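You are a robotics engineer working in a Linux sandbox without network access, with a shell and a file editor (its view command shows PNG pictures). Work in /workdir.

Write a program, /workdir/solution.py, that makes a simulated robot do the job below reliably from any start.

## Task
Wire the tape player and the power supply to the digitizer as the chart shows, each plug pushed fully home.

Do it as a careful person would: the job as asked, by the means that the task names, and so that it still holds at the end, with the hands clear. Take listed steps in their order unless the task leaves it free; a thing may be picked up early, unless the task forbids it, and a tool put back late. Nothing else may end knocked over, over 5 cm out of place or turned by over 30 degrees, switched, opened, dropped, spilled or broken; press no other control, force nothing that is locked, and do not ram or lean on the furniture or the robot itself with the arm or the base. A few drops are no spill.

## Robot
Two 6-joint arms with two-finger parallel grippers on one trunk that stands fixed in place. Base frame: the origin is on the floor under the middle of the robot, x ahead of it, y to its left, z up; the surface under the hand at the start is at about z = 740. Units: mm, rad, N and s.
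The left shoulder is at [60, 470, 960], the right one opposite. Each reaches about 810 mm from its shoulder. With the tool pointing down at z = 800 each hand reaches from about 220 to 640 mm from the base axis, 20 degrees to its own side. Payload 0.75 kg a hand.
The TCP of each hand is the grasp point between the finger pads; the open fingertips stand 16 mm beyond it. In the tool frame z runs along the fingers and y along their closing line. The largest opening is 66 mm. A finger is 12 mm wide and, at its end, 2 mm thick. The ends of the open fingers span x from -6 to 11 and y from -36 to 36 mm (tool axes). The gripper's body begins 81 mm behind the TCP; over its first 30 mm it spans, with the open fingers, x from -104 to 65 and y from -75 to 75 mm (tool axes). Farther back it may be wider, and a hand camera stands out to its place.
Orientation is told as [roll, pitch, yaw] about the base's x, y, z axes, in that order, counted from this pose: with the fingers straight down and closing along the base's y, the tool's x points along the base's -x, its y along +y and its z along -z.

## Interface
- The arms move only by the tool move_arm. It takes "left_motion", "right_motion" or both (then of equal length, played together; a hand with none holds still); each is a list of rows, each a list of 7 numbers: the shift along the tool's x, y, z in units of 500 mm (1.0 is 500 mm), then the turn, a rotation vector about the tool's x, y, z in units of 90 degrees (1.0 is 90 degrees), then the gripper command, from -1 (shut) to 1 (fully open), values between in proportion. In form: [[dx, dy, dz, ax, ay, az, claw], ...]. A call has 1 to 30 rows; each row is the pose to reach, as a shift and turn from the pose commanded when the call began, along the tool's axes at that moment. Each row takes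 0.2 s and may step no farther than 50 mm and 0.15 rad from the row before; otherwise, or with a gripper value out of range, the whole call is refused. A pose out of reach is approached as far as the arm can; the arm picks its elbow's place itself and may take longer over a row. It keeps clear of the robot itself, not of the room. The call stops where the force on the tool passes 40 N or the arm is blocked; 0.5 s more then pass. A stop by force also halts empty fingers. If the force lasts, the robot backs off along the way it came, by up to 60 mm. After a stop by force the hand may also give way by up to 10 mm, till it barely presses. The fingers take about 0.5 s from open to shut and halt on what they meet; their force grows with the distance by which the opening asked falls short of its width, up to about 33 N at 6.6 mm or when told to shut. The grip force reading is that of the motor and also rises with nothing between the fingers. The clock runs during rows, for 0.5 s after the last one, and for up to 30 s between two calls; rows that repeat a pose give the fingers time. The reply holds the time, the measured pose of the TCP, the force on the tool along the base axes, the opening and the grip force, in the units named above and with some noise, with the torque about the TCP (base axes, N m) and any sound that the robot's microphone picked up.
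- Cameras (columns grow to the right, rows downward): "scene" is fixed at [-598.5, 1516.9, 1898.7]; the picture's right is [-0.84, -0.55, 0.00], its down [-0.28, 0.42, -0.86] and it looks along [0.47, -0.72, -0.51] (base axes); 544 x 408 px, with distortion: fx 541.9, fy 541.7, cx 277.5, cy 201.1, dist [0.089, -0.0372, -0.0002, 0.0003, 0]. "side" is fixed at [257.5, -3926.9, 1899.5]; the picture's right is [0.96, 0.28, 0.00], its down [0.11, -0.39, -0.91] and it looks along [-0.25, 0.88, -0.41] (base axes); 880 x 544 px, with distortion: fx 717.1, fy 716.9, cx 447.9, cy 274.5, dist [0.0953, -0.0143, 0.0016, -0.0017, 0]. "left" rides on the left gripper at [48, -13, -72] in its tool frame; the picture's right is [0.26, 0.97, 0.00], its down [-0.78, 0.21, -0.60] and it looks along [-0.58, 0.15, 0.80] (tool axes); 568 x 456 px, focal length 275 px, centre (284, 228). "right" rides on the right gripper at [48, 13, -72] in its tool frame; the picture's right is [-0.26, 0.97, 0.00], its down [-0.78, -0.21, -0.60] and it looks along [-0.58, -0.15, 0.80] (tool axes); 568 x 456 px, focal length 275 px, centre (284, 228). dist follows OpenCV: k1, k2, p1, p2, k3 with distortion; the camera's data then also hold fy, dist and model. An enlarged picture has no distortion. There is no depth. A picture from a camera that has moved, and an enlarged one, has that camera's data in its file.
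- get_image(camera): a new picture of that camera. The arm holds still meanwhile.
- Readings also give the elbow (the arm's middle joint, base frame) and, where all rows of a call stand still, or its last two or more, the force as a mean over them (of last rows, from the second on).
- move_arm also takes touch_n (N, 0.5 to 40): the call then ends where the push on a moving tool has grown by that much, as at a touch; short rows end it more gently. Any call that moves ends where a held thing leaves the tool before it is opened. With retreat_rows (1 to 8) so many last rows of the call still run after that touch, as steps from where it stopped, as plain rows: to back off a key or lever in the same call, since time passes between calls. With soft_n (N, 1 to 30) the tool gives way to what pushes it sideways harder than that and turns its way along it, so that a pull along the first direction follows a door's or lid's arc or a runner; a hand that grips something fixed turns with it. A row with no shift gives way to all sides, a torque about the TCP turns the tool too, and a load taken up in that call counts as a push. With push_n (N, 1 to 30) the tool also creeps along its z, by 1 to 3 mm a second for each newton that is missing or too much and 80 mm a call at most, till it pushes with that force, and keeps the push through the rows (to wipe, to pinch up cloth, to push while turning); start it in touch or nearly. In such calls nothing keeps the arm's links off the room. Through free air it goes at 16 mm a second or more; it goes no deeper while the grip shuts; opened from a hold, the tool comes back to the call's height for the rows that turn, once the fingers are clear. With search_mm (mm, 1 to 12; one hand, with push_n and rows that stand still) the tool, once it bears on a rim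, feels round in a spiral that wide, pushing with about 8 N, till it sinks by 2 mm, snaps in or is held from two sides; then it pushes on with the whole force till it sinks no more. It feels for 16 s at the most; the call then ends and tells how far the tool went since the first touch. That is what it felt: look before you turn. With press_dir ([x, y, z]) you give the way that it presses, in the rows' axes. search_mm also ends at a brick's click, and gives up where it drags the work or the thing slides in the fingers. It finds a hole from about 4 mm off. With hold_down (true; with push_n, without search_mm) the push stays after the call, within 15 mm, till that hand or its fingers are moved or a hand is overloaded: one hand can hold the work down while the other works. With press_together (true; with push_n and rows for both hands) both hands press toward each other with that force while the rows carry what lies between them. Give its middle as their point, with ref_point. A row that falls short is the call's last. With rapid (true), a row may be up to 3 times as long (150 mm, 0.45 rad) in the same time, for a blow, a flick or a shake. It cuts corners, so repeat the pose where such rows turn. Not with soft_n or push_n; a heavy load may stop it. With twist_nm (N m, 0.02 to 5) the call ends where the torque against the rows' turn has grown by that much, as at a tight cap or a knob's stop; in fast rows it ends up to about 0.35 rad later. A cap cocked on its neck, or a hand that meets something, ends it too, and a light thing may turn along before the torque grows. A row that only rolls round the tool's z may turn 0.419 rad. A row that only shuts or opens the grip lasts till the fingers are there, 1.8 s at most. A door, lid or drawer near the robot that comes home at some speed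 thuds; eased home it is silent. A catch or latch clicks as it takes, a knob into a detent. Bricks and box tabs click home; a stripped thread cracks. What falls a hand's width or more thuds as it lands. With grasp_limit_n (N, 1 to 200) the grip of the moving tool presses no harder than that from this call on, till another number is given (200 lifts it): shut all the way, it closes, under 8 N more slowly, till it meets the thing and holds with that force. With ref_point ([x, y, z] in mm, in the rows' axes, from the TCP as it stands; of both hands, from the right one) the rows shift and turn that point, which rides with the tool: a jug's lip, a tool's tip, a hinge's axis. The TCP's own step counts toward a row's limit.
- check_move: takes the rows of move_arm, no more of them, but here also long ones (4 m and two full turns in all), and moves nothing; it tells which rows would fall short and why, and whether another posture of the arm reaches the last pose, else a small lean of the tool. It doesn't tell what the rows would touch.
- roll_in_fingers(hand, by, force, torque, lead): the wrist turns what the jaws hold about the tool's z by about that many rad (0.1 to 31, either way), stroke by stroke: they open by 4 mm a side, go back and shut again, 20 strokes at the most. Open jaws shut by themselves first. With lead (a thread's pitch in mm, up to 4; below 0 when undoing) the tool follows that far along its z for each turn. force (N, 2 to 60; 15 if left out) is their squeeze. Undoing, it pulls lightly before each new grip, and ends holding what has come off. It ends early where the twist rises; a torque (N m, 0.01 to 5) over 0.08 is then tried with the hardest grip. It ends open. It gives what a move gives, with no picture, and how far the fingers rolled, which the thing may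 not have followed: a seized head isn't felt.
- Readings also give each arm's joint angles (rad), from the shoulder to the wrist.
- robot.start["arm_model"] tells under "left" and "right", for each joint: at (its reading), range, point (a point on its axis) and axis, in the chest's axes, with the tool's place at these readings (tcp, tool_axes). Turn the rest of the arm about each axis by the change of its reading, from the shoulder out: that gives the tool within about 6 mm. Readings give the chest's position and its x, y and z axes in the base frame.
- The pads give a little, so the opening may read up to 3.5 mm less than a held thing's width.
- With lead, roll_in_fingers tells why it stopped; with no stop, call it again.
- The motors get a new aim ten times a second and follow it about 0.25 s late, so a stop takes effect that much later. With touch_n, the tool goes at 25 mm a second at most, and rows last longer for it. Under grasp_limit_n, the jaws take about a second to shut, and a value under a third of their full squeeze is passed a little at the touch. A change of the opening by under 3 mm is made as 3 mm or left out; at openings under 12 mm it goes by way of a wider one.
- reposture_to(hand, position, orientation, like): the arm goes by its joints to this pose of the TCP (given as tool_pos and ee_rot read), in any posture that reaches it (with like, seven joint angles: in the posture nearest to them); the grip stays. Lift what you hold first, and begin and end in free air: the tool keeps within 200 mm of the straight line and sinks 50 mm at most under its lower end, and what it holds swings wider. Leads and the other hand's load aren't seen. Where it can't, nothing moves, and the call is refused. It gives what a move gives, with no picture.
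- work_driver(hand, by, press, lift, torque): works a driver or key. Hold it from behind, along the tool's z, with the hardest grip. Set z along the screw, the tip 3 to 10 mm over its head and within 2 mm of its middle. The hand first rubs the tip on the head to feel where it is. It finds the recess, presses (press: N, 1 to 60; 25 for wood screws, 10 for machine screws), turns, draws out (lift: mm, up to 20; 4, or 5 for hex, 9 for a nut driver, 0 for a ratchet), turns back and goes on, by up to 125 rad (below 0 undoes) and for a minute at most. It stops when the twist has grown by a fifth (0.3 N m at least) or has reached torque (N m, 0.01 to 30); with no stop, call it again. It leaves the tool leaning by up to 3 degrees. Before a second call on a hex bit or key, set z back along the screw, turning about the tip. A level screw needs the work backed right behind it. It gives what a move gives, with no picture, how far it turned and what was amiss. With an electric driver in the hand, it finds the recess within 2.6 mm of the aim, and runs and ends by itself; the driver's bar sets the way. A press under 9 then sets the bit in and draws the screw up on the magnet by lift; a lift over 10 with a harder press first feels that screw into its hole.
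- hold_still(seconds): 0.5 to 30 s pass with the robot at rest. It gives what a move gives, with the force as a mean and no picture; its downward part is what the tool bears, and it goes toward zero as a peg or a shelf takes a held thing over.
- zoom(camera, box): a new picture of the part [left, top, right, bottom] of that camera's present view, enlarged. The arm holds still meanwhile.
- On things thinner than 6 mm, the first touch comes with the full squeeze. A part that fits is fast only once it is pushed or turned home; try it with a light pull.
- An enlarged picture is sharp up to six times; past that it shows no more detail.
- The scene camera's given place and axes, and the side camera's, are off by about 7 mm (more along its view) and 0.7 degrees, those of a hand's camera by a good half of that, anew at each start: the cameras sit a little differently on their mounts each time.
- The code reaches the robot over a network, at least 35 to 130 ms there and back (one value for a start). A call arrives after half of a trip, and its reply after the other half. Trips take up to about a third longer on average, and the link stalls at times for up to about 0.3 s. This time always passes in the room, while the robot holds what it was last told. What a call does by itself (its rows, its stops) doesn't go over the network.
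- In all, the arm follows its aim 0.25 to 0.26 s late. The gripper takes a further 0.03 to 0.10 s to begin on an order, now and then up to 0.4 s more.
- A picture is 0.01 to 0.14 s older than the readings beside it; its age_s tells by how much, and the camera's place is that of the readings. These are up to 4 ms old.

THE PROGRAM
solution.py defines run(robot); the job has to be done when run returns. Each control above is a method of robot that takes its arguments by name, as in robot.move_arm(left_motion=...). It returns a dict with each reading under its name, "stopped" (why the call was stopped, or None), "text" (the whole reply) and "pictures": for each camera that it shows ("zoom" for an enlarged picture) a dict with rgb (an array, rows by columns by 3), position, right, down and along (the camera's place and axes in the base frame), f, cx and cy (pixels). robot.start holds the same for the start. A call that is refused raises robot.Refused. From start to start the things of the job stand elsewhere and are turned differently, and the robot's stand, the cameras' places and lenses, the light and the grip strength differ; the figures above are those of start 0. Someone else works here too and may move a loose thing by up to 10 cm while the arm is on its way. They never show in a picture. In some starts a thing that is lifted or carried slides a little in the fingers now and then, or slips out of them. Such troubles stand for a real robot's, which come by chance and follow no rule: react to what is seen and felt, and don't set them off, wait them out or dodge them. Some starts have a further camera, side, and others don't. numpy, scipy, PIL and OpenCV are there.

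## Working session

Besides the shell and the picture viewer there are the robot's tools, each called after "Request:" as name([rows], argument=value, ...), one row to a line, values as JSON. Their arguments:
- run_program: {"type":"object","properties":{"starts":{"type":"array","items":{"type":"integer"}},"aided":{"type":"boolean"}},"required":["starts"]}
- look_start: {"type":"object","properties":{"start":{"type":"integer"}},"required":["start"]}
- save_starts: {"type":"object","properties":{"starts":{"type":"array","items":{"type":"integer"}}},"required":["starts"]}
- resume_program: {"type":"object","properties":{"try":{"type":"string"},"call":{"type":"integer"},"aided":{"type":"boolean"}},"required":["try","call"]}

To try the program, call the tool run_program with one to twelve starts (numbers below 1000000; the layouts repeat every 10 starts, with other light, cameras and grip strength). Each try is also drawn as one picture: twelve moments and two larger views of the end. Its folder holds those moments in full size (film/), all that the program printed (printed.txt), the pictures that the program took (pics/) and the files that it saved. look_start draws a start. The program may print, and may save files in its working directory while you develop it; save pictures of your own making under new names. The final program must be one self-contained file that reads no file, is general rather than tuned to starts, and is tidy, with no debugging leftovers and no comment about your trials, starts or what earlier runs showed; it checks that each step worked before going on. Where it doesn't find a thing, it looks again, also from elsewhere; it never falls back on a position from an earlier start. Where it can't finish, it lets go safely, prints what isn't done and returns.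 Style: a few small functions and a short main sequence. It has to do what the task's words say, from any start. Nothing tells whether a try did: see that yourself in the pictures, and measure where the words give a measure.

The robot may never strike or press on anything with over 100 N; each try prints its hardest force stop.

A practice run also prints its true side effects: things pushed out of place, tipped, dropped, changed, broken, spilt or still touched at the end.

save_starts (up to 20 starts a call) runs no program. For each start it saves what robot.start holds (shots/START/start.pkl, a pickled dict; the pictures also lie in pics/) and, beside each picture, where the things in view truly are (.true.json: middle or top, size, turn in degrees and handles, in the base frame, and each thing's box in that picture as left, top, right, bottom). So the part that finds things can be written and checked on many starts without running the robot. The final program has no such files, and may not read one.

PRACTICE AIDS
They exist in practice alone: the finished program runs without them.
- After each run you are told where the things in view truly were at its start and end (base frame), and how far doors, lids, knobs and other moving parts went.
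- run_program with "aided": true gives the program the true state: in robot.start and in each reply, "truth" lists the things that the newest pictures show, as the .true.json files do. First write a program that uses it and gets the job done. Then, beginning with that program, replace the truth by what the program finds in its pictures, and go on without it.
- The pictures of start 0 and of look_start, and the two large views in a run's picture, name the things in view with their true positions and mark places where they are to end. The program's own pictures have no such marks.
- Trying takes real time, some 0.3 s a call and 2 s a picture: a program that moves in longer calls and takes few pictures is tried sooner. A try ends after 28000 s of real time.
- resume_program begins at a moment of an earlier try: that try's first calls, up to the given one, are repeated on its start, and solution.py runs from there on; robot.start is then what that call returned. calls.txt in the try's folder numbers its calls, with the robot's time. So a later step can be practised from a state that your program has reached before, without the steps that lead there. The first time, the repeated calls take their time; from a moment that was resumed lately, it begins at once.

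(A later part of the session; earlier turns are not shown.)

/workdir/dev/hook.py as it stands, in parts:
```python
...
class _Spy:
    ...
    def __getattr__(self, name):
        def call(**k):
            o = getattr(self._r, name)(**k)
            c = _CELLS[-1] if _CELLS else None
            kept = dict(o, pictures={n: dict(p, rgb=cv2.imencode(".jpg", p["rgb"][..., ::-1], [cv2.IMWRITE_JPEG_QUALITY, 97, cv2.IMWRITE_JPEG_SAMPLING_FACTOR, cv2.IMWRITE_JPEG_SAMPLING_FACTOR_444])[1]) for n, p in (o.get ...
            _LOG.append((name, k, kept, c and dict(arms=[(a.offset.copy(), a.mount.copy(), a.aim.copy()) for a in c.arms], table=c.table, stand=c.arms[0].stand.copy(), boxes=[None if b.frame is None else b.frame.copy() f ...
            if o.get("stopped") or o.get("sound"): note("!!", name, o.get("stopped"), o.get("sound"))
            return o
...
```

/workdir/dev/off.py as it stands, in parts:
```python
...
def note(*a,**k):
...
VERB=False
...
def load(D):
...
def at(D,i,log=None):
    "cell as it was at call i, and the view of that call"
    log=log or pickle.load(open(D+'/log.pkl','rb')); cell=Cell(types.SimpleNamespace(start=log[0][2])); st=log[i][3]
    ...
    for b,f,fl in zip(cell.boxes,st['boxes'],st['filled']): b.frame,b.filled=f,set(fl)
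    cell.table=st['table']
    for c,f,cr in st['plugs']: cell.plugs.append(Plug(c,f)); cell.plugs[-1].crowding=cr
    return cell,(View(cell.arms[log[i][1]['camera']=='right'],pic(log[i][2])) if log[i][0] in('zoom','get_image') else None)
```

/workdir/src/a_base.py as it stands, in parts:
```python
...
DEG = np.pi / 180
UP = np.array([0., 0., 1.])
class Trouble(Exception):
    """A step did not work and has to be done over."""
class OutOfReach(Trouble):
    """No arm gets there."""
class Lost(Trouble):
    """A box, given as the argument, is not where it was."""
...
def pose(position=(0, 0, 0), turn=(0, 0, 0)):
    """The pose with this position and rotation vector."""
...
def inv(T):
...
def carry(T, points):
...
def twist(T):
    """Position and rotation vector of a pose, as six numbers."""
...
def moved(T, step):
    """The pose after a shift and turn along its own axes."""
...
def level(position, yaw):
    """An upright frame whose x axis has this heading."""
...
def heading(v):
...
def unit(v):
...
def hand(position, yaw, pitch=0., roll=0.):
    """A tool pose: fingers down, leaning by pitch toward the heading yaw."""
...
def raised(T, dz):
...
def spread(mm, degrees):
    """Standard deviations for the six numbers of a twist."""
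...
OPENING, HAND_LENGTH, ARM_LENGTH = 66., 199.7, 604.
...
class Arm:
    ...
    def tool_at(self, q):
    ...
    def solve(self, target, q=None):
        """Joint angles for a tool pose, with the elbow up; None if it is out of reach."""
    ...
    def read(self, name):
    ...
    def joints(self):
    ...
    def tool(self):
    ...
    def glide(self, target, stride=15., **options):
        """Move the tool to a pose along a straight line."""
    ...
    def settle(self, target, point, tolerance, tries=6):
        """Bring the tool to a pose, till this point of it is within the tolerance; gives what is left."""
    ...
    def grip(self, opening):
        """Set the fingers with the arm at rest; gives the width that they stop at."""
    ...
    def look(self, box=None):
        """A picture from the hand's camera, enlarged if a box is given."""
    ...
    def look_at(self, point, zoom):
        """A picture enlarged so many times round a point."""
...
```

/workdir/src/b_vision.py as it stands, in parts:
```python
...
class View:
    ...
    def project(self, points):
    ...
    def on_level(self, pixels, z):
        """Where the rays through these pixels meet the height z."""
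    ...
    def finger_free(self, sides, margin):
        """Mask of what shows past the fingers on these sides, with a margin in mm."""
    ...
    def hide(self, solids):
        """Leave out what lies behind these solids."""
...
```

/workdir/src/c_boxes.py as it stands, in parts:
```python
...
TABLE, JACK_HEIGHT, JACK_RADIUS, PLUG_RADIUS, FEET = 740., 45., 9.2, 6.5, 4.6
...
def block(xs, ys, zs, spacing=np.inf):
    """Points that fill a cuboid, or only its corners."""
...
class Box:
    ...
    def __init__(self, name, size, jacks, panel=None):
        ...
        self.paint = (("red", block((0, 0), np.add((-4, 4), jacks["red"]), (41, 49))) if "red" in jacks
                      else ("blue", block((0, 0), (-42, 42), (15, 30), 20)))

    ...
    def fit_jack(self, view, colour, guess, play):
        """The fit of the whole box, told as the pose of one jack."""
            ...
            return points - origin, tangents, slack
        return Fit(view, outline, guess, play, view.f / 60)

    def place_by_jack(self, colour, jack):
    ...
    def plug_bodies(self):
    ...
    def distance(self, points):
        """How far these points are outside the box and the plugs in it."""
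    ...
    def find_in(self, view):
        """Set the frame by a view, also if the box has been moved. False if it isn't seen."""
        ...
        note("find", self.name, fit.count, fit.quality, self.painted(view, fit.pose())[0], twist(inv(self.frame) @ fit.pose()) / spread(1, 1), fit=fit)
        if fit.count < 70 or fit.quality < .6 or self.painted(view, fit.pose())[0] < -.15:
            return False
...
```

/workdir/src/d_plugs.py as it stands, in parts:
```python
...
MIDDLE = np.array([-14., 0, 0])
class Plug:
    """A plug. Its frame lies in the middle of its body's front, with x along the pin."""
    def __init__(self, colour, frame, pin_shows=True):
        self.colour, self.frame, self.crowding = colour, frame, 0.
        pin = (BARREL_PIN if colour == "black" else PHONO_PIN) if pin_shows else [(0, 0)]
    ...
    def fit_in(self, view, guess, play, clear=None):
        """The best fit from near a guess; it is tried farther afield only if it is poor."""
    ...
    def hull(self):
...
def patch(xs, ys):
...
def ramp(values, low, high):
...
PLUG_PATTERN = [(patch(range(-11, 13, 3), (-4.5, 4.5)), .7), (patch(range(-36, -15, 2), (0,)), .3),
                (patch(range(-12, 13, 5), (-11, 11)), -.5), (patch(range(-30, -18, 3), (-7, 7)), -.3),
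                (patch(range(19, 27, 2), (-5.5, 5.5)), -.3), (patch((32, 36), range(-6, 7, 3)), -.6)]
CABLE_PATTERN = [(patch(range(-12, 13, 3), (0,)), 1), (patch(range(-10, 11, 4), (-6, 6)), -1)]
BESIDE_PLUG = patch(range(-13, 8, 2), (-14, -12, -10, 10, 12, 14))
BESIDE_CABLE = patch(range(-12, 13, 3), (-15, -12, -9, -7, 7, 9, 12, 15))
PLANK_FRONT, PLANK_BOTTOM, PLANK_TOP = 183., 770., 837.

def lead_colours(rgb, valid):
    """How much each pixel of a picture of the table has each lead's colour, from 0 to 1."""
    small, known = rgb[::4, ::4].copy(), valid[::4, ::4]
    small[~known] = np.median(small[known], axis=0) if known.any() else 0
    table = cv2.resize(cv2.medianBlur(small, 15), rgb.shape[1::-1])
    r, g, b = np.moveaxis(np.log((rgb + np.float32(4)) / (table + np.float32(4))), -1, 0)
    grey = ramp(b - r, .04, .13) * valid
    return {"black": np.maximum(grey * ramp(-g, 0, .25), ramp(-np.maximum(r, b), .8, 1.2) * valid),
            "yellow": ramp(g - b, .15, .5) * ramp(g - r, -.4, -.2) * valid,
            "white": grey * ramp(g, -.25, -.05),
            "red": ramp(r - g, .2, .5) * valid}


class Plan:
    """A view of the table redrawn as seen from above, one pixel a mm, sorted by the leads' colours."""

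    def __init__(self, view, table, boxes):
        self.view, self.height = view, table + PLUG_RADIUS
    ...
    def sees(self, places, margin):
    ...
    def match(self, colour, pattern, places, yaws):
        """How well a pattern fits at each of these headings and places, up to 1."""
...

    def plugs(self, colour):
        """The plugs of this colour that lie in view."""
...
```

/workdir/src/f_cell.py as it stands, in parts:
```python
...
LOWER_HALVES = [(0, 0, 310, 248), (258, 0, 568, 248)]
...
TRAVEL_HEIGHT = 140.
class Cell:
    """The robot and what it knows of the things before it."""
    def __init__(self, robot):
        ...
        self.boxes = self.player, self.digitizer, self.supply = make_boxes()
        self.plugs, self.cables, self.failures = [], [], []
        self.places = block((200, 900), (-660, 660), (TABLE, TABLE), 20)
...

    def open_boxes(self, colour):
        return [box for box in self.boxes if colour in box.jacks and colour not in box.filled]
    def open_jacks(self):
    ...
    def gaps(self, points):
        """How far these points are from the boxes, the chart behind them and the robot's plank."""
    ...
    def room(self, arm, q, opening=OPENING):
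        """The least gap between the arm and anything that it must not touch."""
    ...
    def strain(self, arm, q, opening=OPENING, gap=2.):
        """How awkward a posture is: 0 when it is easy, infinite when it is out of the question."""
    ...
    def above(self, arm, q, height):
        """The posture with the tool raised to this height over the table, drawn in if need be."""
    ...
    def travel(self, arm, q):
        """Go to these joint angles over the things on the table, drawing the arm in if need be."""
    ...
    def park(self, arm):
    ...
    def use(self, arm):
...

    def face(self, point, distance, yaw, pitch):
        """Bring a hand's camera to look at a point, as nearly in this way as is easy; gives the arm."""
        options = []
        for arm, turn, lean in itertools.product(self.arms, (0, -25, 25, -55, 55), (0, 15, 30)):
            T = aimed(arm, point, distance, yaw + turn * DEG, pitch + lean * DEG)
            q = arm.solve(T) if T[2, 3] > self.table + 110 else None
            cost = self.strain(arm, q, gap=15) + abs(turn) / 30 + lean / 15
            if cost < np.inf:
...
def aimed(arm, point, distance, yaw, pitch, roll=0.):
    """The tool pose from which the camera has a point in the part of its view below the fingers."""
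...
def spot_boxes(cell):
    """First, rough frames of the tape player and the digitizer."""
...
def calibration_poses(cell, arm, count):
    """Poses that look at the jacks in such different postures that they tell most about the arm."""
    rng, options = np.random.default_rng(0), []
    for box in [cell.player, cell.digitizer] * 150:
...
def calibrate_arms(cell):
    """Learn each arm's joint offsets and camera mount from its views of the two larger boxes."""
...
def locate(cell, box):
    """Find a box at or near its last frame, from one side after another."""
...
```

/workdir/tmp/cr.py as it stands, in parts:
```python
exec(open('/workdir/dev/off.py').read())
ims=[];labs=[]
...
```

View /workdir/tmp/m0.png

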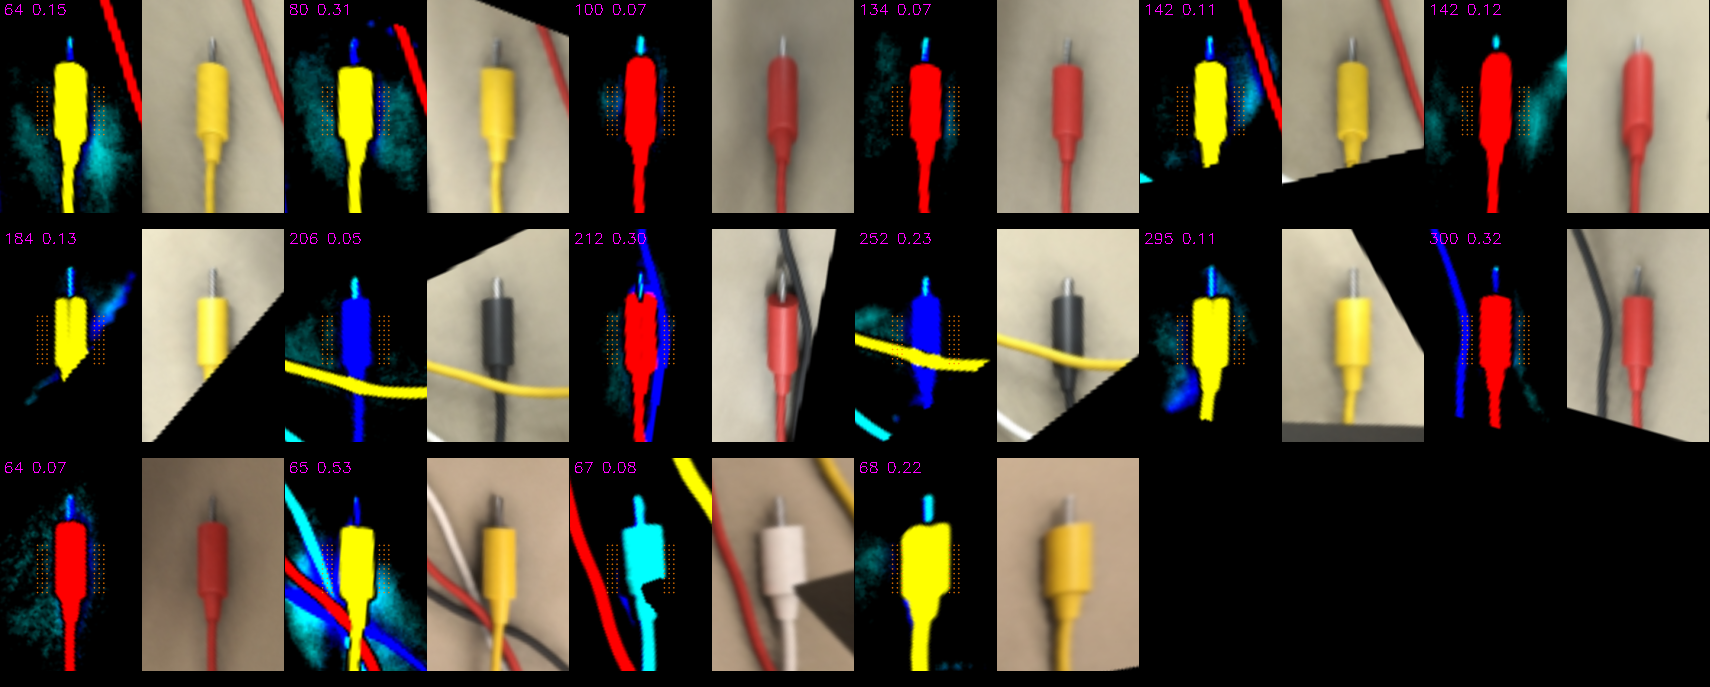

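```bash
cd /workdir && python3 - <<'EOF'
p='src/d_plugs.py'; s=open(p).read()
old=s[s.index('def lead_colours'):s.index('class Plan')]
new='''def lead_colours(rgb, valid):
    """How much each pixel of a picture of the table has each lead's colour, from 0 to 1."""
    r, g, b = np.moveaxis(np.log(rgb + np.float32(4)), -1, 0)
    shades, known = np.dstack([g - 3.5, g - r, g - b]), valid[::4, ::4]
    small = np.clip(shades[::4, ::4] * (60, 150, 150) + 128.5, 0, 255).astype(np.uint8)
    small[~known] = np.median(small[known], axis=0) if known.any() else 0
    table = (cv2.resize(np.float32(cv2.medianBlur(small, 15)), rgb.shape[1::-1]) - 128) / np.float32((60, 150, 150))
    light, cyan, yellow = np.moveaxis(shades - table, -1, 0)
    grey = ramp(cyan - yellow, .04, .13)
    colours = {"black": np.maximum(grey * ramp(-light, 0, .25), ramp(np.minimum(cyan, yellow) - light, .8, 1.2)),
               "yellow": ramp(yellow, .15, .5) * ramp(cyan, -.4, -.2),
               "white": grey * ramp(light, -.25, -.05),
               "red": ramp(-cyan, .2, .5)}
    return {colour: amount * valid for colour, amount in colours.items()}


'''
s=s.replace(old,new)
old=s[s.index('    def plugs(self, colour)'):]
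new='''    def guesses(self, colour):
        """Frames where the patches of this colour have the shape of a plug, and how well."""
        thick = cv2.blur(self.colours[colour], (9, 9)) > .6
        count, labels = cv2.connectedComponents(thick.astype(np.uint8))
        yaws = np.arange(0, 360, 6) * DEG
        for places in (self.points[labels == i] for i in range(1, count)):
            scores = self.match(colour, PLUG_PATTERN, places, yaws) if 25 < len(places) < 2500 else np.zeros(1)
            if scores.max() > .55:
                k = scores.max(axis=1).argmax()
                yield level(places[scores[k] > scores.max() - .03].mean(axis=0), yaws[k]) @ pose(-MIDDLE), scores.max()

    def plugs(self, colour, known=()):
        """The plugs of this colour that lie in view; the known ones are also sought by their edges alone."""
        found = []
        for frame, score in [*self.guesses(colour), *((plug.frame, .6) for plug in known)]:
            plug = Plug(colour, frame)
            if any(np.linalg.norm(plug.middle() - other.middle()) < 14 for other in found):
                continue
            fit = plug.fit_in(self.view, frame, spread((3, 2, 2), (1, 4, 6)))
            if fit.count > 35 and fit.quality > max(.55, 1.35 - score):
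                middle = carry(fit.pose(), MIDDLE)
                if middle[2] < self.height + 3:
                    middle = self.view.on_level(self.view.project(middle), self.height)
                around = level(middle, heading(fit.pose()[:3, 0]))
                others = np.max([self.colours[other] for other in ("red", "yellow") if other != colour], axis=0)
                plug.frame = around @ pose(-MIDDLE)
                plug.crowded = self.at(self.clutter > .7, carry(around, BESIDE_PLUG))[0] > .04
                plug.covered = self.at(others > .7, carry(around, ON_PLUG))[0] > .04
                found.append(plug)
        return found

    def cables(self, colour):
        """Frames on this colour's cable, x along it, where it lies free enough to be pinched."""
        places, yaws, found = self.points[self.colours[colour] > .7][::2], np.arange(0, 180, 6) * DEG, []
        if 0 < len(places) < 20000:
            scores = self.match(colour, CABLE_PATTERN, places, yaws)
            for j in np.argsort(-scores.max(axis=0))[:(scores.max(axis=0) > .8).sum()]:
                if all(np.linalg.norm(places[j] - other[:3, 3]) > 12 for other in found):
                    found.append(level(places[j], yaws[scores[:, j].argmax()]))
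        found = [frame for frame in found if self.at(self.clutter > .7, carry(frame, BESIDE_CABLE))[0] < .03]
        for frame in found:
            frame[:2, 3] = self.view.on_level(self.view.project(frame[:3, 3]), self.height - PLUG_RADIUS + 2)[:2]
        return found
'''
s=s.replace(old,new).replace("self.colour, self.frame, self.crowding = colour, frame, 0.","self.colour, self.frame, self.crowded, self.covered = colour, frame, False, False")
s=s.replace("BESIDE_CABLE =","ON_PLUG = patch(range(-14, 13, 2), (-2, 0, 2))\nBESIDE_CABLE =")
s=s.replace('''                others = np.max([self.colours[other] for other in ("red", "yellow") if other != colour], axis=0)
''','').replace('''                plug.covered = self.at(others > .7, carry(around, ON_PLUG))[0] > .04
''','''                plug.covered = plug.crowded and self.at(self.colours[colour] < .4, carry(around, ON_PLUG))[0] > .08
''')
open(p,'w').write(s)

p='src/c_boxes.py'; s=open(p).read()
s=s.replace('''else ("blue", block((0, 0), (-42, 42), (15, 30), 20)))''','''else ("blue", block((10, 130), (-45, 45), (self.height,) * 2, 50)))''')
s=s.replace('''        if fit.count < 70 or fit.quality < .6 or''','''        stayed = np.linalg.norm((fit.pose() - self.frame)[:3, 3]) < 4
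        if fit.count < (40 if stayed else 70) or fit.quality < .6 or''')
s=s.replace("view.f / 60)","view.f / 45)")
open(p,'w').write(s)

p='src/f_cell.py'; s=open(p).read()
s=s.replace("self.plugs, self.cables, self.failures = [], [], []","self.plugs, self.cables, self.failures = [], {}, []\n        self.rng = np.random.default_rng(0)")
s=s.replace('''    def face(self, point, distance, yaw, pitch):''','''    def face(self, point, distance, yaw, pitch, arms=None):''').replace("itertools.product(self.arms, (0, -25, 25, -55, 55), (0, 15, 30))","itertools.product(arms or self.arms, (0, -25, 25, -55, 55, -90, 90), (0, 15, 30))")
s=s.replace("if T[2, 3] > self.table + 110 else","if T[2, 3] > self.table + 112 else")
s=s.replace('''            T = aimed(arm, point, distance, yaw + turn * DEG, pitch + lean * DEG)
            q = arm.solve(T) if T[2, 3] > self.table + 112 else None
''','''            T = aimed(arm, point, distance, yaw + turn * DEG, pitch + lean * DEG)
            q = arm.solve(raised(T, max(0, self.table + 115 - T[2, 3])))
''')
s=s.replace("rng, options = np.random.default_rng(0), []","rng, options = cell.rng, []")
open(p,'w').write(s)
EOF
cat > src/g_survey.py <<'EOF'


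# ---------------------------------------------------------------- finding the plugs

def nearness(points, others, width):
    """From 1 down to 0 as points and others lie farther apart on the table."""
    offsets = np.reshape(points, (-1, 1, 3)) - np.reshape(others, (1, -1, 3))
    return np.exp(-(offsets[..., :2] ** 2).sum(axis=2) / width ** 2)


def wonder_about(cell, places, width):
    """Mark the table round these places as worth a look."""
    outside = cell.gaps(cell.places + 40 * UP) > 10
    cell.interest = np.maximum(cell.interest, nearness(cell.places, places, width).max(axis=1) * outside)


def wonder_about_all(cell):
    ends = [carry(box.frame, np.array([-130, y, 0])) for box, y in ((cell.player, 200), (cell.supply, 0))]
    wonder_about(cell, np.linspace(*ends, 20), 160)


def forget(cell, plugs):
    for plug in plugs:
        cell.plugs.remove(plug)
        wonder_about(cell, plug.middle(), 90)


def observe(cell, view):
    """Bring what is known of the loose plugs and the cables up to date with a view."""
    plan = Plan(view, cell.table, cell.boxes)
    cell.interest[plan.sees(cell.places, 22)] *= .1
    seen = plan.sees(cell.places, 8)
    cell.clutter[seen] = plan.at(plan.clutter > .7, cell.places[:, None] + patch(*[range(-9, 10, 3)] * 2))[seen]
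    for colour in plan.colours:
        known, wanted = cell.loose(colour), len(cell.open_boxes(colour))
        found = plan.plugs(colour, known)[:wanted]
        if found: note("saw", colour, [(p.middle()[:2].round(), round(heading(p.frame[:3, 0]) / DEG), "crowded" * int(p.crowded) + "covered" * int(p.covered)) for p in found])
        cell.plugs = [plug for plug in cell.plugs if plug not in known
                      or all(np.linalg.norm(plug.middle() - new.middle()) > 30 for new in found)]
        forget(cell, [plug for plug in cell.loose(colour) if plan.sees(plug.middle()[None], 28)[0]])
        forget(cell, cell.loose(colour)[::-1][wanted - len(found):])
        cell.plugs += found
        unseen = [frame for frame in cell.cables.get(colour, []) if not plan.sees(frame[None, :3, 3], 12)[0]]
        cell.cables[colour] = unseen + plan.cables(colour)


def look_over(cell, point):
    yaw = heading(cell.digitizer.frame[:3, 0]) + cell.rng.uniform(-20, 20) * DEG
    with contextlib.suppress(OutOfReach):
        arm = cell.face(point, 270, yaw, -8 * DEG)
        for part in LOWER_HALVES:
            observe(cell, arm.look(part))


def survey(cell):
    """Look at the table where it is most worth it, till every loose plug is known or all has been seen."""
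    while len(cell.plugs) < len(cell.open_jacks()):
        worth = nearness(cell.places[::3], cell.places, 80) @ cell.interest ** 2
        if worth.max() < 2:
            return
        point = cell.places[::3][worth.argmax()]
        cell.interest *= 1 - .3 * nearness(cell.places, point, 120)[:, 0]
        look_over(cell, point)


def look_closely(cell, arm, frame):
    """Look at the place of a grip just before taking it."""
    point = carry(frame, MIDDLE)
    observe(cell, cell.face(point, 205, heading(frame[:3, 0]), 8 * DEG, [arm]).look_at(point, 2))


def gap_at(cell, box, colour):
    """How far the plug in a jack stands out from home, as seen from above; None if there is none."""
    for turn in (0, 30, -30):
        point = box.jack(colour)[:3, 3]
        view = cell.face(point, 200, heading(box.frame[:3, 0]) + turn * DEG, 12 * DEG).look_at(point, 2)
        clear = view.clear
        jack = box.fit_jack(view.hide(box.plug_bodies()), colour, box.jack(colour), spread((3, 3, 1), (.3, .3, 1.5)))
        if jack.quality < .7:
            note("gap: box unclear", jack.count, jack.quality, fit=jack)
            locate(cell, box)
            continue
        guess, play = jack.pose() @ pose((-3, 0, 0)), spread((3, .4, .4), (1, 2, 2))
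        fit = Plug(colour, None, pin_shows=False).fit_in(view, guess, play, clear)
        note("gap", box.name, colour, jack.count, jack.quality, fit.count, fit.quality, twist(inv(jack.pose()) @ fit.pose()) / spread(1, 1), fit=fit)
        if fit.quality > .55:
            return -(inv(jack.pose()) @ fit.pose())[0, 3]
    return None
EOF
cat > src/h_plan.py <<'EOF'


# ---------------------------------------------------------------- choosing the grips

PITCHES = np.array([24, 33, 42, 16, 50]) * DEG
PICK_ROLLS = np.array([0, 10, -10, 20, -20]) * DEG
JACK_ROLLS = np.array([0] + [sign * roll for roll in (10, 20, 30, 38, 44, 49, 54) for sign in (1, -1)]) * DEG
PICK_OPENING, RELEASE_OPENING = 24., 20.
EASY, PULL, HAND_OVER = 8., 10., 12.
SHORTEST_CABLE = 300.


def rolled(frame, roll):
    return frame @ pose(turn=(roll, 0, 0))


def hold(pitch, roll=0., spare=1.):
    """A plug's frame in the tool's, when gripped with the fingertips that much over the table."""
    z = 16 * np.cos(pitch) + 8.3 * np.sin(pitch) + (8.5 * np.sin(abs(roll)) + spare - PLUG_RADIUS) / np.cos(roll)
    return inv(hand((3.2 / np.cos(pitch) - z * np.tan(pitch) - 17, 0, z), 0, pitch))


def cheapest(options):
    """The option whose first item is least, or None if that is infinite."""
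    best = min(options, key=lambda option: option[0], default=(np.inf,))
    return best if best[0] < np.inf else None


def best_roll(cell, arm, rolls, weight, tool, opening):
    """Cost, roll and posture for the best of these rolls; tool(roll) gives the tool's pose."""
    options = []
    for roll in rolls:
        if all(cost > abs(roll) * weight for cost, _, _ in options):
            q = arm.solve(tool(roll))
            options.append((cell.strain(arm, q, opening) + abs(roll) * weight, roll, q))
    return cheapest(options)


def way_to_pick(cell, arm, plug, pitch):
    """The best way to grip a lying plug: cost, roll, posture and the plug's frame in the tool's."""
    spare, rolls = (4., PICK_ROLLS[:1]) if plug.crowded else (1., PICK_ROLLS)
    way = best_roll(cell, arm, rolls, 6, lambda roll: rolled(plug.frame, roll) @ inv(hold(pitch, roll, spare)), PICK_OPENING)
    return way and (*way, hold(pitch, way[1], spare))


def way_to_insert(cell, arm, box, colour, held):
    """The best way to bring a held plug home in a jack: cost, roll and posture."""
    return best_roll(cell, arm, JACK_ROLLS, 2, lambda roll: rolled(box.jack(colour), roll) @ inv(held), RELEASE_OPENING)


def ways_to_insert(cell, box, colour):
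    ways = {(arm, pitch): way_to_insert(cell, arm, box, colour, hold(pitch)) for arm in cell.arms for pitch in PITCHES}
    return {grip: way for grip, way in ways.items() if way}


def jacks_due(cell):
    """The ways into each open jack, but for those whose plug would stand in the way of another."""
    ways = {jack: ways_to_insert(cell, *jack) for jack in cell.open_jacks()}

    def hinders(box, colour):
        others = [ways[box, other] for other in box.jacks if other != colour and ways.get((box, other))]
        box.filled.add(colour)
        rooms = [max(cell.room(arm, way[2], RELEASE_OPENING) for (arm, _), way in other.items()) for other in others]
        box.filled.remove(colour)
        return min(rooms, default=np.inf) < 2
    return {jack: way for jack, way in ways.items() if not hinders(*jack)} or ways


def swing(arm, a, b):
    """How far the hand turns about the vertical between two postures."""
    return abs((b - a)[[0, 5]] @ arm.axes[[0, 5], 2])


def crosses(cell, plug, box):
    """Whether the lead would cross itself with this plug in this box."""
    jacks = [other.jack(plug.colour)[:3, 3] for other in (box, *cell.open_boxes(plug.colour))]
    return any((plug.middle() - end.middle()) @ (jacks[0] - jack) < 0 for end in cell.loose(plug.colour) for jack in jacks)


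def jobs(cell, plug, due):
    """Each way to grip a plug: cost, arm, pitch, and the box that it can then go to, if any."""
    boxes = [box for box in cell.open_boxes(plug.colour) if (box, plug.colour) in due]
    for arm, pitch in itertools.product(cell.arms, PITCHES):
        pick = way_to_pick(cell, arm, plug, pitch)
        if not pick:
            continue
        cost = .6 * pick[0] + 3 * abs(pitch - PITCHES[0]) + 2 * plug.crowded
        yield cost + HAND_OVER, arm, pitch, None
        for box in boxes:
            way = due[box, plug.colour].get((arm, pitch))
            if way and swing(arm, pick[2], way[2]) < 220 * DEG:
                extra = way[0] - min(other[0] for other in due[box, plug.colour].values())
                yield cost + extra + swing(arm, pick[2], way[2]) / 2 + 8 * crosses(cell, plug, box), arm, pitch, box


def suits(cell, colour, place, yaw, due):
    """Whether a plug that lay like this could go straight to its jack."""
    plug = Plug(colour, level(place, yaw) @ pose(-MIDDLE))
    return any(cost < EASY for cost, *_ in jobs(cell, plug, due))


def awkwardness(cell, colour, points):
    """How badly these places suit a loose plug: it should lie free, well on the table and near its jack."""
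    fronts = [carry(box.jack(colour), np.array([-150, 0, 0])) for box in cell.open_boxes(colour)]
    out = np.min([box.distance(points) for box in cell.boxes], axis=0)
    return (3 * nearness(points, cell.places, 30) @ cell.clutter - 3 * nearness(points, fronts, 250).max(axis=1)
            + 5 * (1 - ramp(cell.gaps(points + 40 * UP), 30, 100)) + 20 * ramp(out, 170, 220))


def on_leash(cell, colour, points, start, spare):
    """Which points a part of a lead, with that much cable beyond it, can go to with no pull on a seated plug."""
    free = np.ones(len(points), bool)
    for box in (box for box in cell.boxes if colour in box.filled):
        spans = np.linalg.norm(np.vstack([points, start]) - carry(box.jack(colour), np.array([-60, 0, -30])), axis=1)
        free = spans[:-1] < max(spans[-1] - 10, SHORTEST_CABLE - 60 - spare)
    return free


def open_points(cell):
    points = cell.places * (1, 1, 0) + (cell.table + PLUG_RADIUS) * UP
    return points[(cell.gaps(points + 40 * UP) > 50) & (np.min([box.distance(points) for box in cell.boxes], axis=0) < 230)]


def ways_to_lay(cell, arm, colour, held):
    """Place, heading and posture of ways to lay the held plug down, the best first."""
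    now, points = arm.tool() @ held, open_points(cell)
    points = points[on_leash(cell, colour, points, now[:3, 3], 0)]
    costs = awkwardness(cell, colour, points) + np.linalg.norm(points - now[:3, 3], axis=1) / 400
    for place, turn in itertools.product(points[np.argsort(costs)[:240:3]], (0, 45, -45, 90, -90)):
        yaw = heading(now[:3, 0]) + turn * DEG
        q = arm.solve(level(place + 2 * UP, yaw) @ pose(-MIDDLE) @ inv(held))
        if cell.strain(arm, q, PICK_OPENING) < 2 and swing(arm, q, arm.joints()) < 180 * DEG:
            yield place, yaw, q


def pinch_at(frame, pitch):
    """The tool's pose that pinches a cable."""
    return frame @ pose((17, 0, 0)) @ inv(hold(pitch, spare=-.5))


def ways_to_pull(cell, colour, end, due):
    """Arm, cable frame, pitch and shift of pulls that draw a lead's end into the open, the best first."""
    points = open_points(cell)
    for frame in sorted(cell.cables[colour], key=lambda frame: np.linalg.norm(frame[:3, 3] - end)):
        start, grips = frame[:3, 3], []
        trail = np.linalg.norm(start - end)
        for arm, turn, pitch in itertools.product(cell.arms, (0, np.pi), np.array([10, 25, 40]) * DEG):
            T = pinch_at(frame @ pose(turn=UP * turn), pitch)
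            grips.append((cell.strain(arm, arm.solve(T), PICK_OPENING, 5) + pitch, arm, turn, pitch, T))
        grips = sorted((grip for grip in grips if grip[0] < 5), key=lambda grip: grip[0])
        goals = points[on_leash(cell, colour, points, start, trail) & (np.linalg.norm(points - end, axis=1) > trail + 70)]
        if trail < 50 or not grips or not len(goals):
            continue
        places = goals - trail * unit(goals - end)
        costs = awkwardness(cell, colour, places) + np.linalg.norm(goals - start, axis=1) / 300
        for k, (_, arm, turn, pitch, T) in itertools.product(np.argsort(costs)[:60:5], grips):
            way = [arm.solve(pose((goals[k] - start) * part + 15 * UP) @ T) for part in (1, .75, .5, .25)]
            if all(cell.strain(arm, q, PICK_OPENING, 5) < 5 for q in way) and np.abs(np.diff(way, axis=0)).max() < 1:
                good = suits(cell, colour, places[k], heading(end - goals[k]), due)
                yield good, arm, frame @ pose(turn=UP * turn), pitch, goals[k] - start
EOF
cat > src/i_act.py <<'EOF'


# ---------------------------------------------------------------- handling the plugs

PAD = np.array([3.5, 0, 10])
HOME_GAP, ENTERED, MOST_SHOVE = 1.2, 2., 18.
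FORCES = (0, 7, 10, 12, 14, 16, 19, 22, 26)
AIMS = [(0, 0), (0, 1.2), (0, -1.2), (1.2, 0), (-1.2, 0), (0, 2.2), (0, -2.2)]


def grasp(cell, arm, q):
    """Bring the fingers down to a posture and shut them; gives the width that they hold."""
    target = arm.tool_at(q)
    upward = unit(np.cross(np.cross(target[:3, 1], UP), target[:3, 1]))
    arm.opening = PICK_OPENING
    cell.travel(arm, cell.above(arm, q, target[2, 3] - cell.table + 50))
    arm.glide(pose(15 * upward) @ target)
    arm.settle(pose(15 * upward) @ target, PAD, np.array([1.5, 1.5, 3]), 3)
    miss = arm.settle(target, PAD, np.array([1.5, 1.5, .7]), 4)
    note("descended", miss, carry(arm.tool(), PAD) - carry(target, PAD), quiet=miss < 1.5)
    if miss > 5:
        raise Trouble("the fingers did not get down")
    return arm.grip(0)


def let_go(arm):
    """Take the load off the arm, open the fingers and draw them back."""
    arm.glide(arm.tool())
    arm.grip(RELEASE_OPENING)
    arm.glide(moved(arm.tool(), (0, 0, -35, 0, 0, 0)))


def measure(view, plug, held, play):
    """The frame of the held plug in the tool's, from a view; None if it isn't seen there."""
    fit = plug.fit_in(view, view.tool() @ held, play, view.finger_free([np.sign(view.arm.mount[1, 3])], .2))
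    note("held", view.width, fit.count, fit.quality, twist(inv(view.tool() @ held) @ fit.pose()) / spread(1, 1), fit=fit, quiet=fit.quality > .6 and play[0] < 1)
    return view.arm.mount @ fit.relative if 9.5 < view.width < 13.3 and fit.quality > .4 else None


def look_in_hand(arm, plug, held):
    view = arm.look_at(carry(arm.tool() @ held, MIDDLE), 2.5)
    held = measure(view, plug, held, spread((2, .7, 1.5), (.5, 4, 1.5)))
    if held is None:
        raise Trouble(f"the {plug.colour} plug is not held well")
    return held


def pick(cell, arm, plug, pitch):
    """Grip a lying plug after a close look at it, and lift it a little. Gives its frame in the tool's."""
    look_closely(cell, arm, plug.frame)
    cell.failures.append(plug.middle())
    fresh = [new for new in cell.loose(plug.colour) if np.linalg.norm(new.middle() - plug.middle()) < 20]
    way = fresh and fresh[0] is not plug and fresh[0].covered <= plug.covered and way_to_pick(cell, arm, fresh[0], pitch)
    if not way:
        raise Trouble(f"the {plug.colour} plug does not lie as it did")
    forget(cell, cell.loose(plug.colour))
    width = grasp(cell, arm, way[2])
    if not 9.5 < width < 13.3:
        raise Trouble(f"the fingers shut to {width} mm on the {plug.colour} plug")
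    arm.glide(pose(30 * UP - 20 * fresh[0].frame[:3, 0]) @ arm.tool())
    held = look_in_hand(arm, plug, way[3])
    cell.failures.pop()
    return held


def lay_down(cell, arm, colour, held, due):
    """Lay the held plug down, if possible where an arm can take it straight to its jack."""
    ways = list(itertools.islice(ways_to_lay(cell, arm, colour, held), 150))
    if not ways:
        raise Trouble(f"there is no place for the {colour} plug")
    place, yaw, q = next((way for way in ways if suits(cell, colour, *way[:2], due)), ways[0])
    note("laying down", place, yaw / DEG)
    cell.travel(arm, cell.above(arm, q, 50))
    arm.glide(arm.tool_at(q))
    let_go(arm)
    wonder_about(cell, place, 90)


def pull_clear(cell, colour, end, due):
    """Draw a lead's end, which can't be gripped where it is, into the open by its cable."""
    cell.failures.append(end)
    look_over(cell, end)
    ways = list(itertools.islice(ways_to_pull(cell, colour, end, due), 60))
    if not ways:
        raise Trouble(f"the {colour} lead can't be drawn clear")
    good, arm, frame, pitch, shift = max(ways, key=lambda way: way[0])
    note("PULL", colour, end, good, arm.side, frame[:3, 3], pitch / DEG, shift)
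    look_closely(cell, arm, frame @ pose(-MIDDLE))
    fresh = min(cell.cables[colour], key=lambda other: np.linalg.norm((other - frame)[:3, 3]), default=np.eye(4))
    fresh = fresh @ pose(turn=UP * np.pi * (fresh[:3, 0] @ frame[:3, 0] < 0))
    q = arm.solve(pinch_at(fresh, pitch))
    if np.linalg.norm((fresh - frame)[:3, 3]) > 16 or cell.strain(arm, q, PICK_OPENING) == np.inf:
        raise Trouble(f"the {colour} cable does not lie as it did")
    forget(cell, cell.loose(colour))
    note("pinch", grasp(cell, arm, q))
    for step in (15 * UP, shift, -10 * UP):
        arm.glide(pose(step) @ arm.tool())
    note("pulled", arm.read("grip_width"))
    let_go(arm)
    wonder_about(cell, np.linspace(end, frame[:3, 3] + shift, 5), 70)


def approach(cell, arm, plug, held, box):
    """Carry the held plug to over its jack and find both anew. Gives its hold and the roll to insert with."""
    for arrived in (False, True, True, True):
        way = way_to_insert(cell, arm, box, plug.colour, held)
        if not way:
            raise Trouble(f"the {plug.colour} plug can't go into the {box.name} as it is held")
        jack = box.jack(plug.colour)
        over = arm.solve(pose(-50 * jack[:3, 0]) @ arm.tool_at(way[2]), way[2])
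        over = cell.above(arm, way[2] if over is None else over, TRAVEL_HEIGHT)
        if arrived and np.linalg.norm((arm.tool_at(over) - arm.tool())[:3, 3]) < 30:
            return held, way[1]
        cell.travel(arm, over)
        held = look_in_hand(arm, plug, held)
        if not box.find_in(arm.look_at(jack[:3, 3], 1.2).hide([carry(arm.tool() @ held, plug.hull())])):
            raise Lost(box)
    raise Lost(box)


def see_tip(arm, plug, held, box, guesses):
    """The plug's hold and the jack's frame from one close look, or None if either is unclear."""
    view = arm.look_at((arm.tool() @ held)[:3, 3], 1.9)
    held = measure(view, plug, held, spread((.7, .3, .5), (.2, 1, .5)))
    if held is None:
        return None
    view.hide([carry(view.tool() @ held, plug.hull())] + box.plug_bodies())
    fits = [box.fit_jack(view, plug.colour, guess, spread((2, 1.5, .7), (.2, .2, 1.2))) for guess in guesses]
    fit = max(fits, key=lambda fit: fit.count * fit.quality)
    jack = guesses[0]; note("tip", carry(inv(fit.pose()) @ view.tool() @ held, np.array([plug.pin, 0, 0])), fit.count, fit.quality, (twist(inv(jack) @ fit.pose()) / spread(1, 1))[[0, 1, 2, 5]], "F", arm.read("force") @ jack[:3, 0], fit=fit)
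    return (held, fit.pose()) if fit.quality > .5 else None


def push_home(arm, plug, held, box, roll, depth):
    """Line the held plug up by eye, then push a little harder each time till it is home. Gives its depth."""
    first = jack = box.jack(plug.colour)
    aims, forces, tip = itertools.cycle(AIMS), iter(FORCES), np.array([plug.pin, 0, 0])
    aim = next(aims)

    def tool_for(depth):
        return rolled(jack @ pose((depth - plug.pin, *aim)), roll) @ inv(held)
    for _ in range(40):
        carried = [level(carry(arm.tool() @ held, tip * (1 - x / plug.pin)), heading(jack[:3, 0])) for x in (depth, plug.pin)]
        seen = see_tip(arm, plug, held, box, [jack] + carried * int(depth > ENTERED))
        if seen is None:
            break
        held, jack = seen
        box.place_by_jack(plug.colour, jack)
        depth, *offset = carry(inv(jack) @ arm.tool() @ held, tip)
        if depth > plug.pin - HOME_GAP or np.linalg.norm((jack - first)[:3, 3]) > MOST_SHOVE:
            break
        if depth > ENTERED:
            force = next(forces, None)
            if force is None:
                break
            note("push", force)
            arm.glide(pose(jack[:3, 0] * (plug.pin - depth)) @ arm.tool(), stride=4, force=jack[:3, 0] * (force + .01))
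        elif depth > -1.3:
            aim = next(aims)
            arm.glide(tool_for(-6), stride=4)
        elif depth < -5.5 or np.linalg.norm(np.subtract(offset, aim)) > 1.2:
            arm.settle(tool_for(-3.3), carry(held, tip), .7, 5)
        else:
            arm.glide(tool_for(5), stride=4, force=jack[:3, 0] * 2)
    return depth


def insert(cell, arm, plug, held, box):
    held, roll = approach(cell, arm, plug, held, box)
    note("roll", roll / DEG)
    before = rolled(box.jack(plug.colour), roll) @ pose((-plug.pin - 12, 0, 0)) @ inv(held)
    arm.glide(pose(25 * UP - 12 * box.frame[:3, 0]) @ before, stride=25)
    arm.glide(before)
    if push_home(arm, plug, held, box, roll, -12) < ENTERED:
        arm.glide(before)
        raise Trouble(f"the {plug.colour} plug did not enter the {box.name}")
    box.filled.add(plug.colour)
    let_go(arm)


def push_again(cell, box, colour, gap):
    """Grip a plug that stands out of its jack and push it home."""
    box.filled.remove(colour)
    way = cheapest((way[0] + pitch, arm, pitch, way[1]) for (arm, pitch), way in ways_to_insert(cell, box, colour).items())
    box.filled.add(colour)
    if not way:
        raise OutOfReach(f"the {colour} plug in the {box.name} is out of reach")
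    _, arm, pitch, roll = way
    plug = Plug(colour, rolled(box.jack(colour), roll) @ pose((-gap, 0, 0)))
    grasp(cell, cell.use(arm), arm.solve(plug.frame @ inv(hold(pitch))))
    push_home(arm, plug, look_in_hand(arm, plug, hold(pitch)), box, roll, plug.pin - gap)
    let_go(arm)


def is_home(cell, box, colour):
    """Check a seated plug; one that stands out is pushed again, a missing one is sought anew."""
    gap = gap_at(cell, box, colour)
    if gap is None:
        box.filled.remove(colour)
        wonder_about(cell, box.jack(colour)[:3, 3], 200)
    elif gap > HOME_GAP:
        push_again(cell, box, colour, gap)
    return gap is not None and gap <= HOME_GAP


def wire(cell, due, plug, arm, pitch, box):
    """Take a plug to a box, or with no box to where it can be taken there."""
    note("JOB", plug.colour, plug.middle(), arm.side, pitch / DEG, box and box.name)
    held = pick(cell, arm, plug, pitch)
    if box is None:
        return lay_down(cell, arm, plug.colour, held, due)
    try:
        insert(cell, arm, plug, held, box)
    except Trouble as trouble:
        note("trouble in hand", trouble)
        cell.failures.append(plug.middle())
        wonder_about(cell, arm.tool()[:3, 3], 150)
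        if not arm.opening and arm.read("grip_width") > 1:
            lay_down(cell, arm, plug.colour, hold(pitch, spare=3), due)
        raise
    is_home(cell, box, plug.colour)
EOF
cat > src/z_main.py <<'EOF'


# ---------------------------------------------------------------- the job

MOST_STEPS, MOST_TROUBLES = 40, 8


def seek_end(cell, due, colour):
    """Look everywhere for a missing plug; if it stays hidden, draw it out by its cable."""
    wonder_about_all(cell)
    survey(cell)
    if len(cell.loose(colour)) < len(cell.open_boxes(colour)) and cell.cables[colour]:
        known = [plug.middle() for plug in cell.loose(colour)]
        known += [box.jack(colour)[:3, 3] for box in cell.boxes if colour in box.filled]
        points = [frame[:3, 3] for frame in cell.cables[colour]]
        start = known[0] if known else points[0]
        last = max(points, key=lambda point: np.linalg.norm(point - start))
        pull_clear(cell, colour, last + 50 * unit((last - start) * (1, 1, 0)), due)


def next_step(cell):
    """Do the easiest thing that gets a loose plug nearer to home."""
    survey(cell)
    due, steps = jacks_due(cell), []
    fronts = [carry(box.jack(colour), np.array([-80, 0, 0])) for box, colour in cell.open_jacks()]
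    for colour in sorted({colour for _, colour in due}):
        options = {plug: list(jobs(cell, plug, due)) for plug in cell.loose(colour)}
        for plug, own in options.items():
            failed = nearness(plug.middle(), cell.failures, 15).sum()
            extra = 3 * failed + 12 * plug.covered + 8 * (not all(options.values()))
            extra -= 2 * nearness(plug.middle(), fronts, 110).max()
            steps += [(cost + extra, wire, (due, plug, *job)) for cost, *job in own]
            steps.append((PULL + 2 * failed + 8 * bool(own) * (not plug.covered) * (failed < 1.5), pull_clear, (colour, plug.middle(), due)))
        if len(options) < len(cell.open_boxes(colour)):
            steps.append((HAND_OVER + 8, seek_end, (due, colour)))
    cost, step, arguments = cheapest(steps)
    note("STEP", step.__name__, cost)
    step(cell, *arguments)


def recover(cell, trouble):
    """Open the hands, and find a box that has gone astray."""
    for arm in cell.arms:
        if arm.opening < OPENING:
            with contextlib.suppress(Trouble):
                let_go(arm)
    if isinstance(trouble, Lost):
        with contextlib.suppress(Trouble):
            locate(cell, trouble.args[0])


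def wire_all(cell):
    troubles = 0
    for _ in range(MOST_STEPS):
        try:
            if cell.open_jacks():
                next_step(cell)
            elif all(is_home(cell, box, colour) for box in cell.boxes for colour in box.jacks):
                return True
        except Trouble as trouble:
            note("TROUBLE", trouble)
            troubles += 1
            recover(cell, trouble)
            if troubles >= MOST_TROUBLES:
                break
    return False


def run(robot):
    cell = Cell(robot)
    for arm in cell.arms:
        cell.park(arm)
    spot_boxes(cell)
    calibrate_arms(cell)
    cell.supply.frame = cell.digitizer.frame @ pose((0, -240, 0))
    locate(cell, cell.supply)
    wonder_about_all(cell)
    done = wire_all(cell)
    for arm in cell.arms:
        cell.park(arm)
    print("done" if done else "NOT DONE", [(box.name, colour) for box, colour in cell.open_jacks()])
EOF
python3 - <<'EOF'
p='/workdir/src/f_cell.py'; s=open(p).read()
s=s.replace('''    def open_boxes(''','''    def loose(self, colour):
        return [plug for plug in self.plugs if plug.colour == colour]

    def open_boxes(''')
open(p,'w').write(s)
p='/workdir/dev/hook.py'; s=open(p).read()
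s=s.replace("p.crowding","(p.crowded, p.covered)"); open(p,'w').write(s)
p='/workdir/dev/off.py'; s=open(p).read()
s=s.replace("cell.plugs[-1].crowding=cr","cell.plugs[-1].crowded,cell.plugs[-1].covered=cr if isinstance(cr,tuple) else (False,False)"); open(p,'w').write(s)
EOF
cat > tmp/t3.py <<'EOF'
exec(open('/workdir/dev/off.py').read()); VERB=True
for r in ('013_start0','013_start3'):
    D='/workdir/runs/'+r; log=pickle.load(open(D+'/log.pkl','rb')); cell,_=at(D,64,log); t0=time.time(); n=0
    for i in (64,65,67,68,70,71,74,76,79,80,85,88,89)+((100,134,142,184,206,212,252,254,295,300,350) if r[-1]=='0' else ()):
        if log[i][0]!='zoom': continue
        c,v=at(D,i,log); cell.boxes=c.boxes; print(i,end=' '); observe(cell,v); n+=1
    print((time.time()-t0)/n,{k:len(v) for k,v in cell.cables.items()})
    cell.boxes=cell.player,cell.digitizer,cell.supply; due=jacks_due(cell)
    for p in cell.plugs:
        t0=time.time(); w=list(itertools.islice(ways_to_pull(cell,p.colour,p.middle(),due),60)); b=max(w,key=lambda w:w[0]) if w else None
        print(p.colour,p.middle(),len(w),b and (b[0],b[1].side,b[2][:3,3],b[3]/DEG,b[4]),round(time.time()-t0,1))
D='/workdir/runs/013_start9'
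for i in (60,62,64): c,v=at(D,i); print(c.supply.find_in(v))
EOF
python3 tmp/t3.py 2>&1 | sed 's/array//g' | cut -c1-170
```

```text
64 saw black [(([422.,  56.]), 97, '')]
saw yellow [(([383., -67.]), -97, '')]
65 70 saw yellow [(([382., -67.]), -97, '')]
saw white [(([327., -91.]), -102, '')]
saw red [(([ 368., -159.]), -83, '')]
74 saw yellow [(([437., 352.]), 87, '')]
saw white [(([391., 387.]), 82, '')]
saw red [(([307., 401.]), 96, '')]
79 saw yellow [(([383., -68.]), -96, '')]
saw white [(([328., -92.]), -102, '')]
saw red [(([ 368., -160.]), -84, '')]
80 saw yellow [(([383., -68.]), -97, '')]
85 saw yellow [(([437., 353.]), 83, '')]
saw white [(([391., 387.]), 82, '')]
saw red [(([307., 401.]), 96, '')]
88 saw red [(([308., 401.]), 97, '')]
100 saw white [(([329., -91.]), -102, '')]
saw red [(([ 369., -160.]), -84, '')]
134 saw black [(([ 447., -328.]), -85, '')]
saw yellow [(([383., -67.]), -98, '')]
saw red [(([ 368., -160.]), -84, '')]
142 saw black [(([ 447., -328.]), -86, '')]
saw yellow [(([383., -68.]), -97, '')]
saw red [(([ 369., -159.]), -84, '')]
184 saw yellow [(([426., 337.]), 63, '')]
saw white [(([386., 362.]), 76, '')]
saw red [(([307., 401.]), 98, '')]
206 saw black [(([417.,  46.]), 66, '')]
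212 saw red [(([ 369., -159.]), -82, 'crowded')]
252 saw black [(([415.,  42.]), 71, 'crowdedcovered')]
saw yellow [(([427., 338.]), 63, '')]
saw white [(([386., 363.]), 78, '')]
254 saw yellow [(([426., 338.]), 62, '')]
saw white [(([385., 363.]), 75, '')]
saw red [(([307., 402.]), 95, '')]
295 saw yellow [(([426., 337.]), 64, '')]
saw white [(([386., 362.]), 73, '')]
300 saw red [(([ 372., -168.]), -74, 'crowded')]
350 0.6169157028198242 {'black': 11, 'yellow': 13, 'white': 20, 'red': 10}
black [414.54  42.05 746.68] 60 (True, 'right', ([383.4 , -25.8 , 746.68]), np.float64(10.0), ([ -47.29, -318.98,    0.  ])) 1.4
white [385.57 362.04 746.68] 60 (True, 'left', ([369.71, 296.72, 746.68]), np.float64(10.0), ([  44.18, -227.76,    0.  ])) 0.7
red [ 372.02 -167.86  746.68] 60 (True, 'right', ([356.75, -75.14, 746.68]), np.float64(10.0), ([-78.97, 104.69,   0.  ])) 1.0
64 saw black [(([ 290., -153.]), -117, '')]
saw red [(([284., -63.]), -122, '')]
65 saw black [(([462., 189.]), 53, '')]
saw yellow [(([364.,  88.]), -175, 'crowded')]
67 saw white [(([632., 231.]), 24, '')]
68 saw yellow [(([724., 272.]), 42, 'crowded')]
saw red [(([696., 312.]), 41, '')]
70 71 saw white [(([633., 231.]), 27, 'crowded')]
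76 saw black [(([ 290., -151.]), -118, '')]
saw red [(([284., -61.]), -122, '')]
80 saw yellow [(([724., 273.]), 42, '')]
saw red [(([696., 312.]), 40, '')]
88 saw black [(([ 290., -152.]), -117, '')]
saw white [(([215., -18.]), -146, '')]
saw red [(([284., -63.]), -121, '')]
89 saw yellow [(([363.,  88.]), -176, 'crowded')]
saw red [(([283., -63.]), -122, '')]
0.4488051414489746 {'black': 20, 'yellow': 22, 'white': 15, 'red': 21}
black [462.34 188.9  749.47] 60 (False, 'left', ([425.6 , 140.66, 749.47]), np.float64(10.0), ([ -50.6 , -189.91,    0.  ])) 4.7
white [632.88 230.55 749.47] 60 (False, 'left', ([583.16, 204.12, 749.47]), np.float64(10.0), ([-188.71, -233.68,    0.  ])) 3.7
yellow [724.12 272.88 749.47] 60 (False, 'left', ([588.25, 133.8 , 749.47]), np.float64(40.0), ([-252.14, -163.35,    0.  ])) 2.9
red [696.04 312.34 749.47] 60 (False, 'left', ([659.06, 277.  , 749.47]), np.float64(25.0), ([-167.4 , -227.74,    0.  ])) 3.1
black [ 290.05 -152.12  749.47] 60 (False, 'left', ([ 313.51, -107.74,  749.47]), np.float64(40.0), ([61.49, 58.48,  0.  ])) 2.1
white [215.45 -17.97 749.47] 60 (False, 'left', ([262.61,  12.39, 749.47]), np.float64(10.0), ([190.17,  17.16,   0.  ])) 2.5
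yellow [363.19  87.89 753.97] 60 (True, 'left', ([432.58,  88.4 , 749.47]), np.float64(25.0), ([ -38.14, -137.65,    0.  ])) 1.7
red [283.46 -62.9  749.47] 60 (False, 'right', ([313.51, -15.1 , 749.47]), np.float64(10.0), ([139.27,   5.25,   0.  ])) 1.8
find power supply 140 0.8695652173913043 0.5499999999999999 [-52.01  37.19   1.21  -0.18  -0.09   0.44]
True
find power supply 118 0.8251748251748252 0.3833333333333333 [-52.38 127.46   0.67   0.01   0.04   0.28]
True
find power supply 157 0.8971428571428571 0.6 [-51.88 -52.53   0.56  -0.27  -0.26   0.59]
True
```

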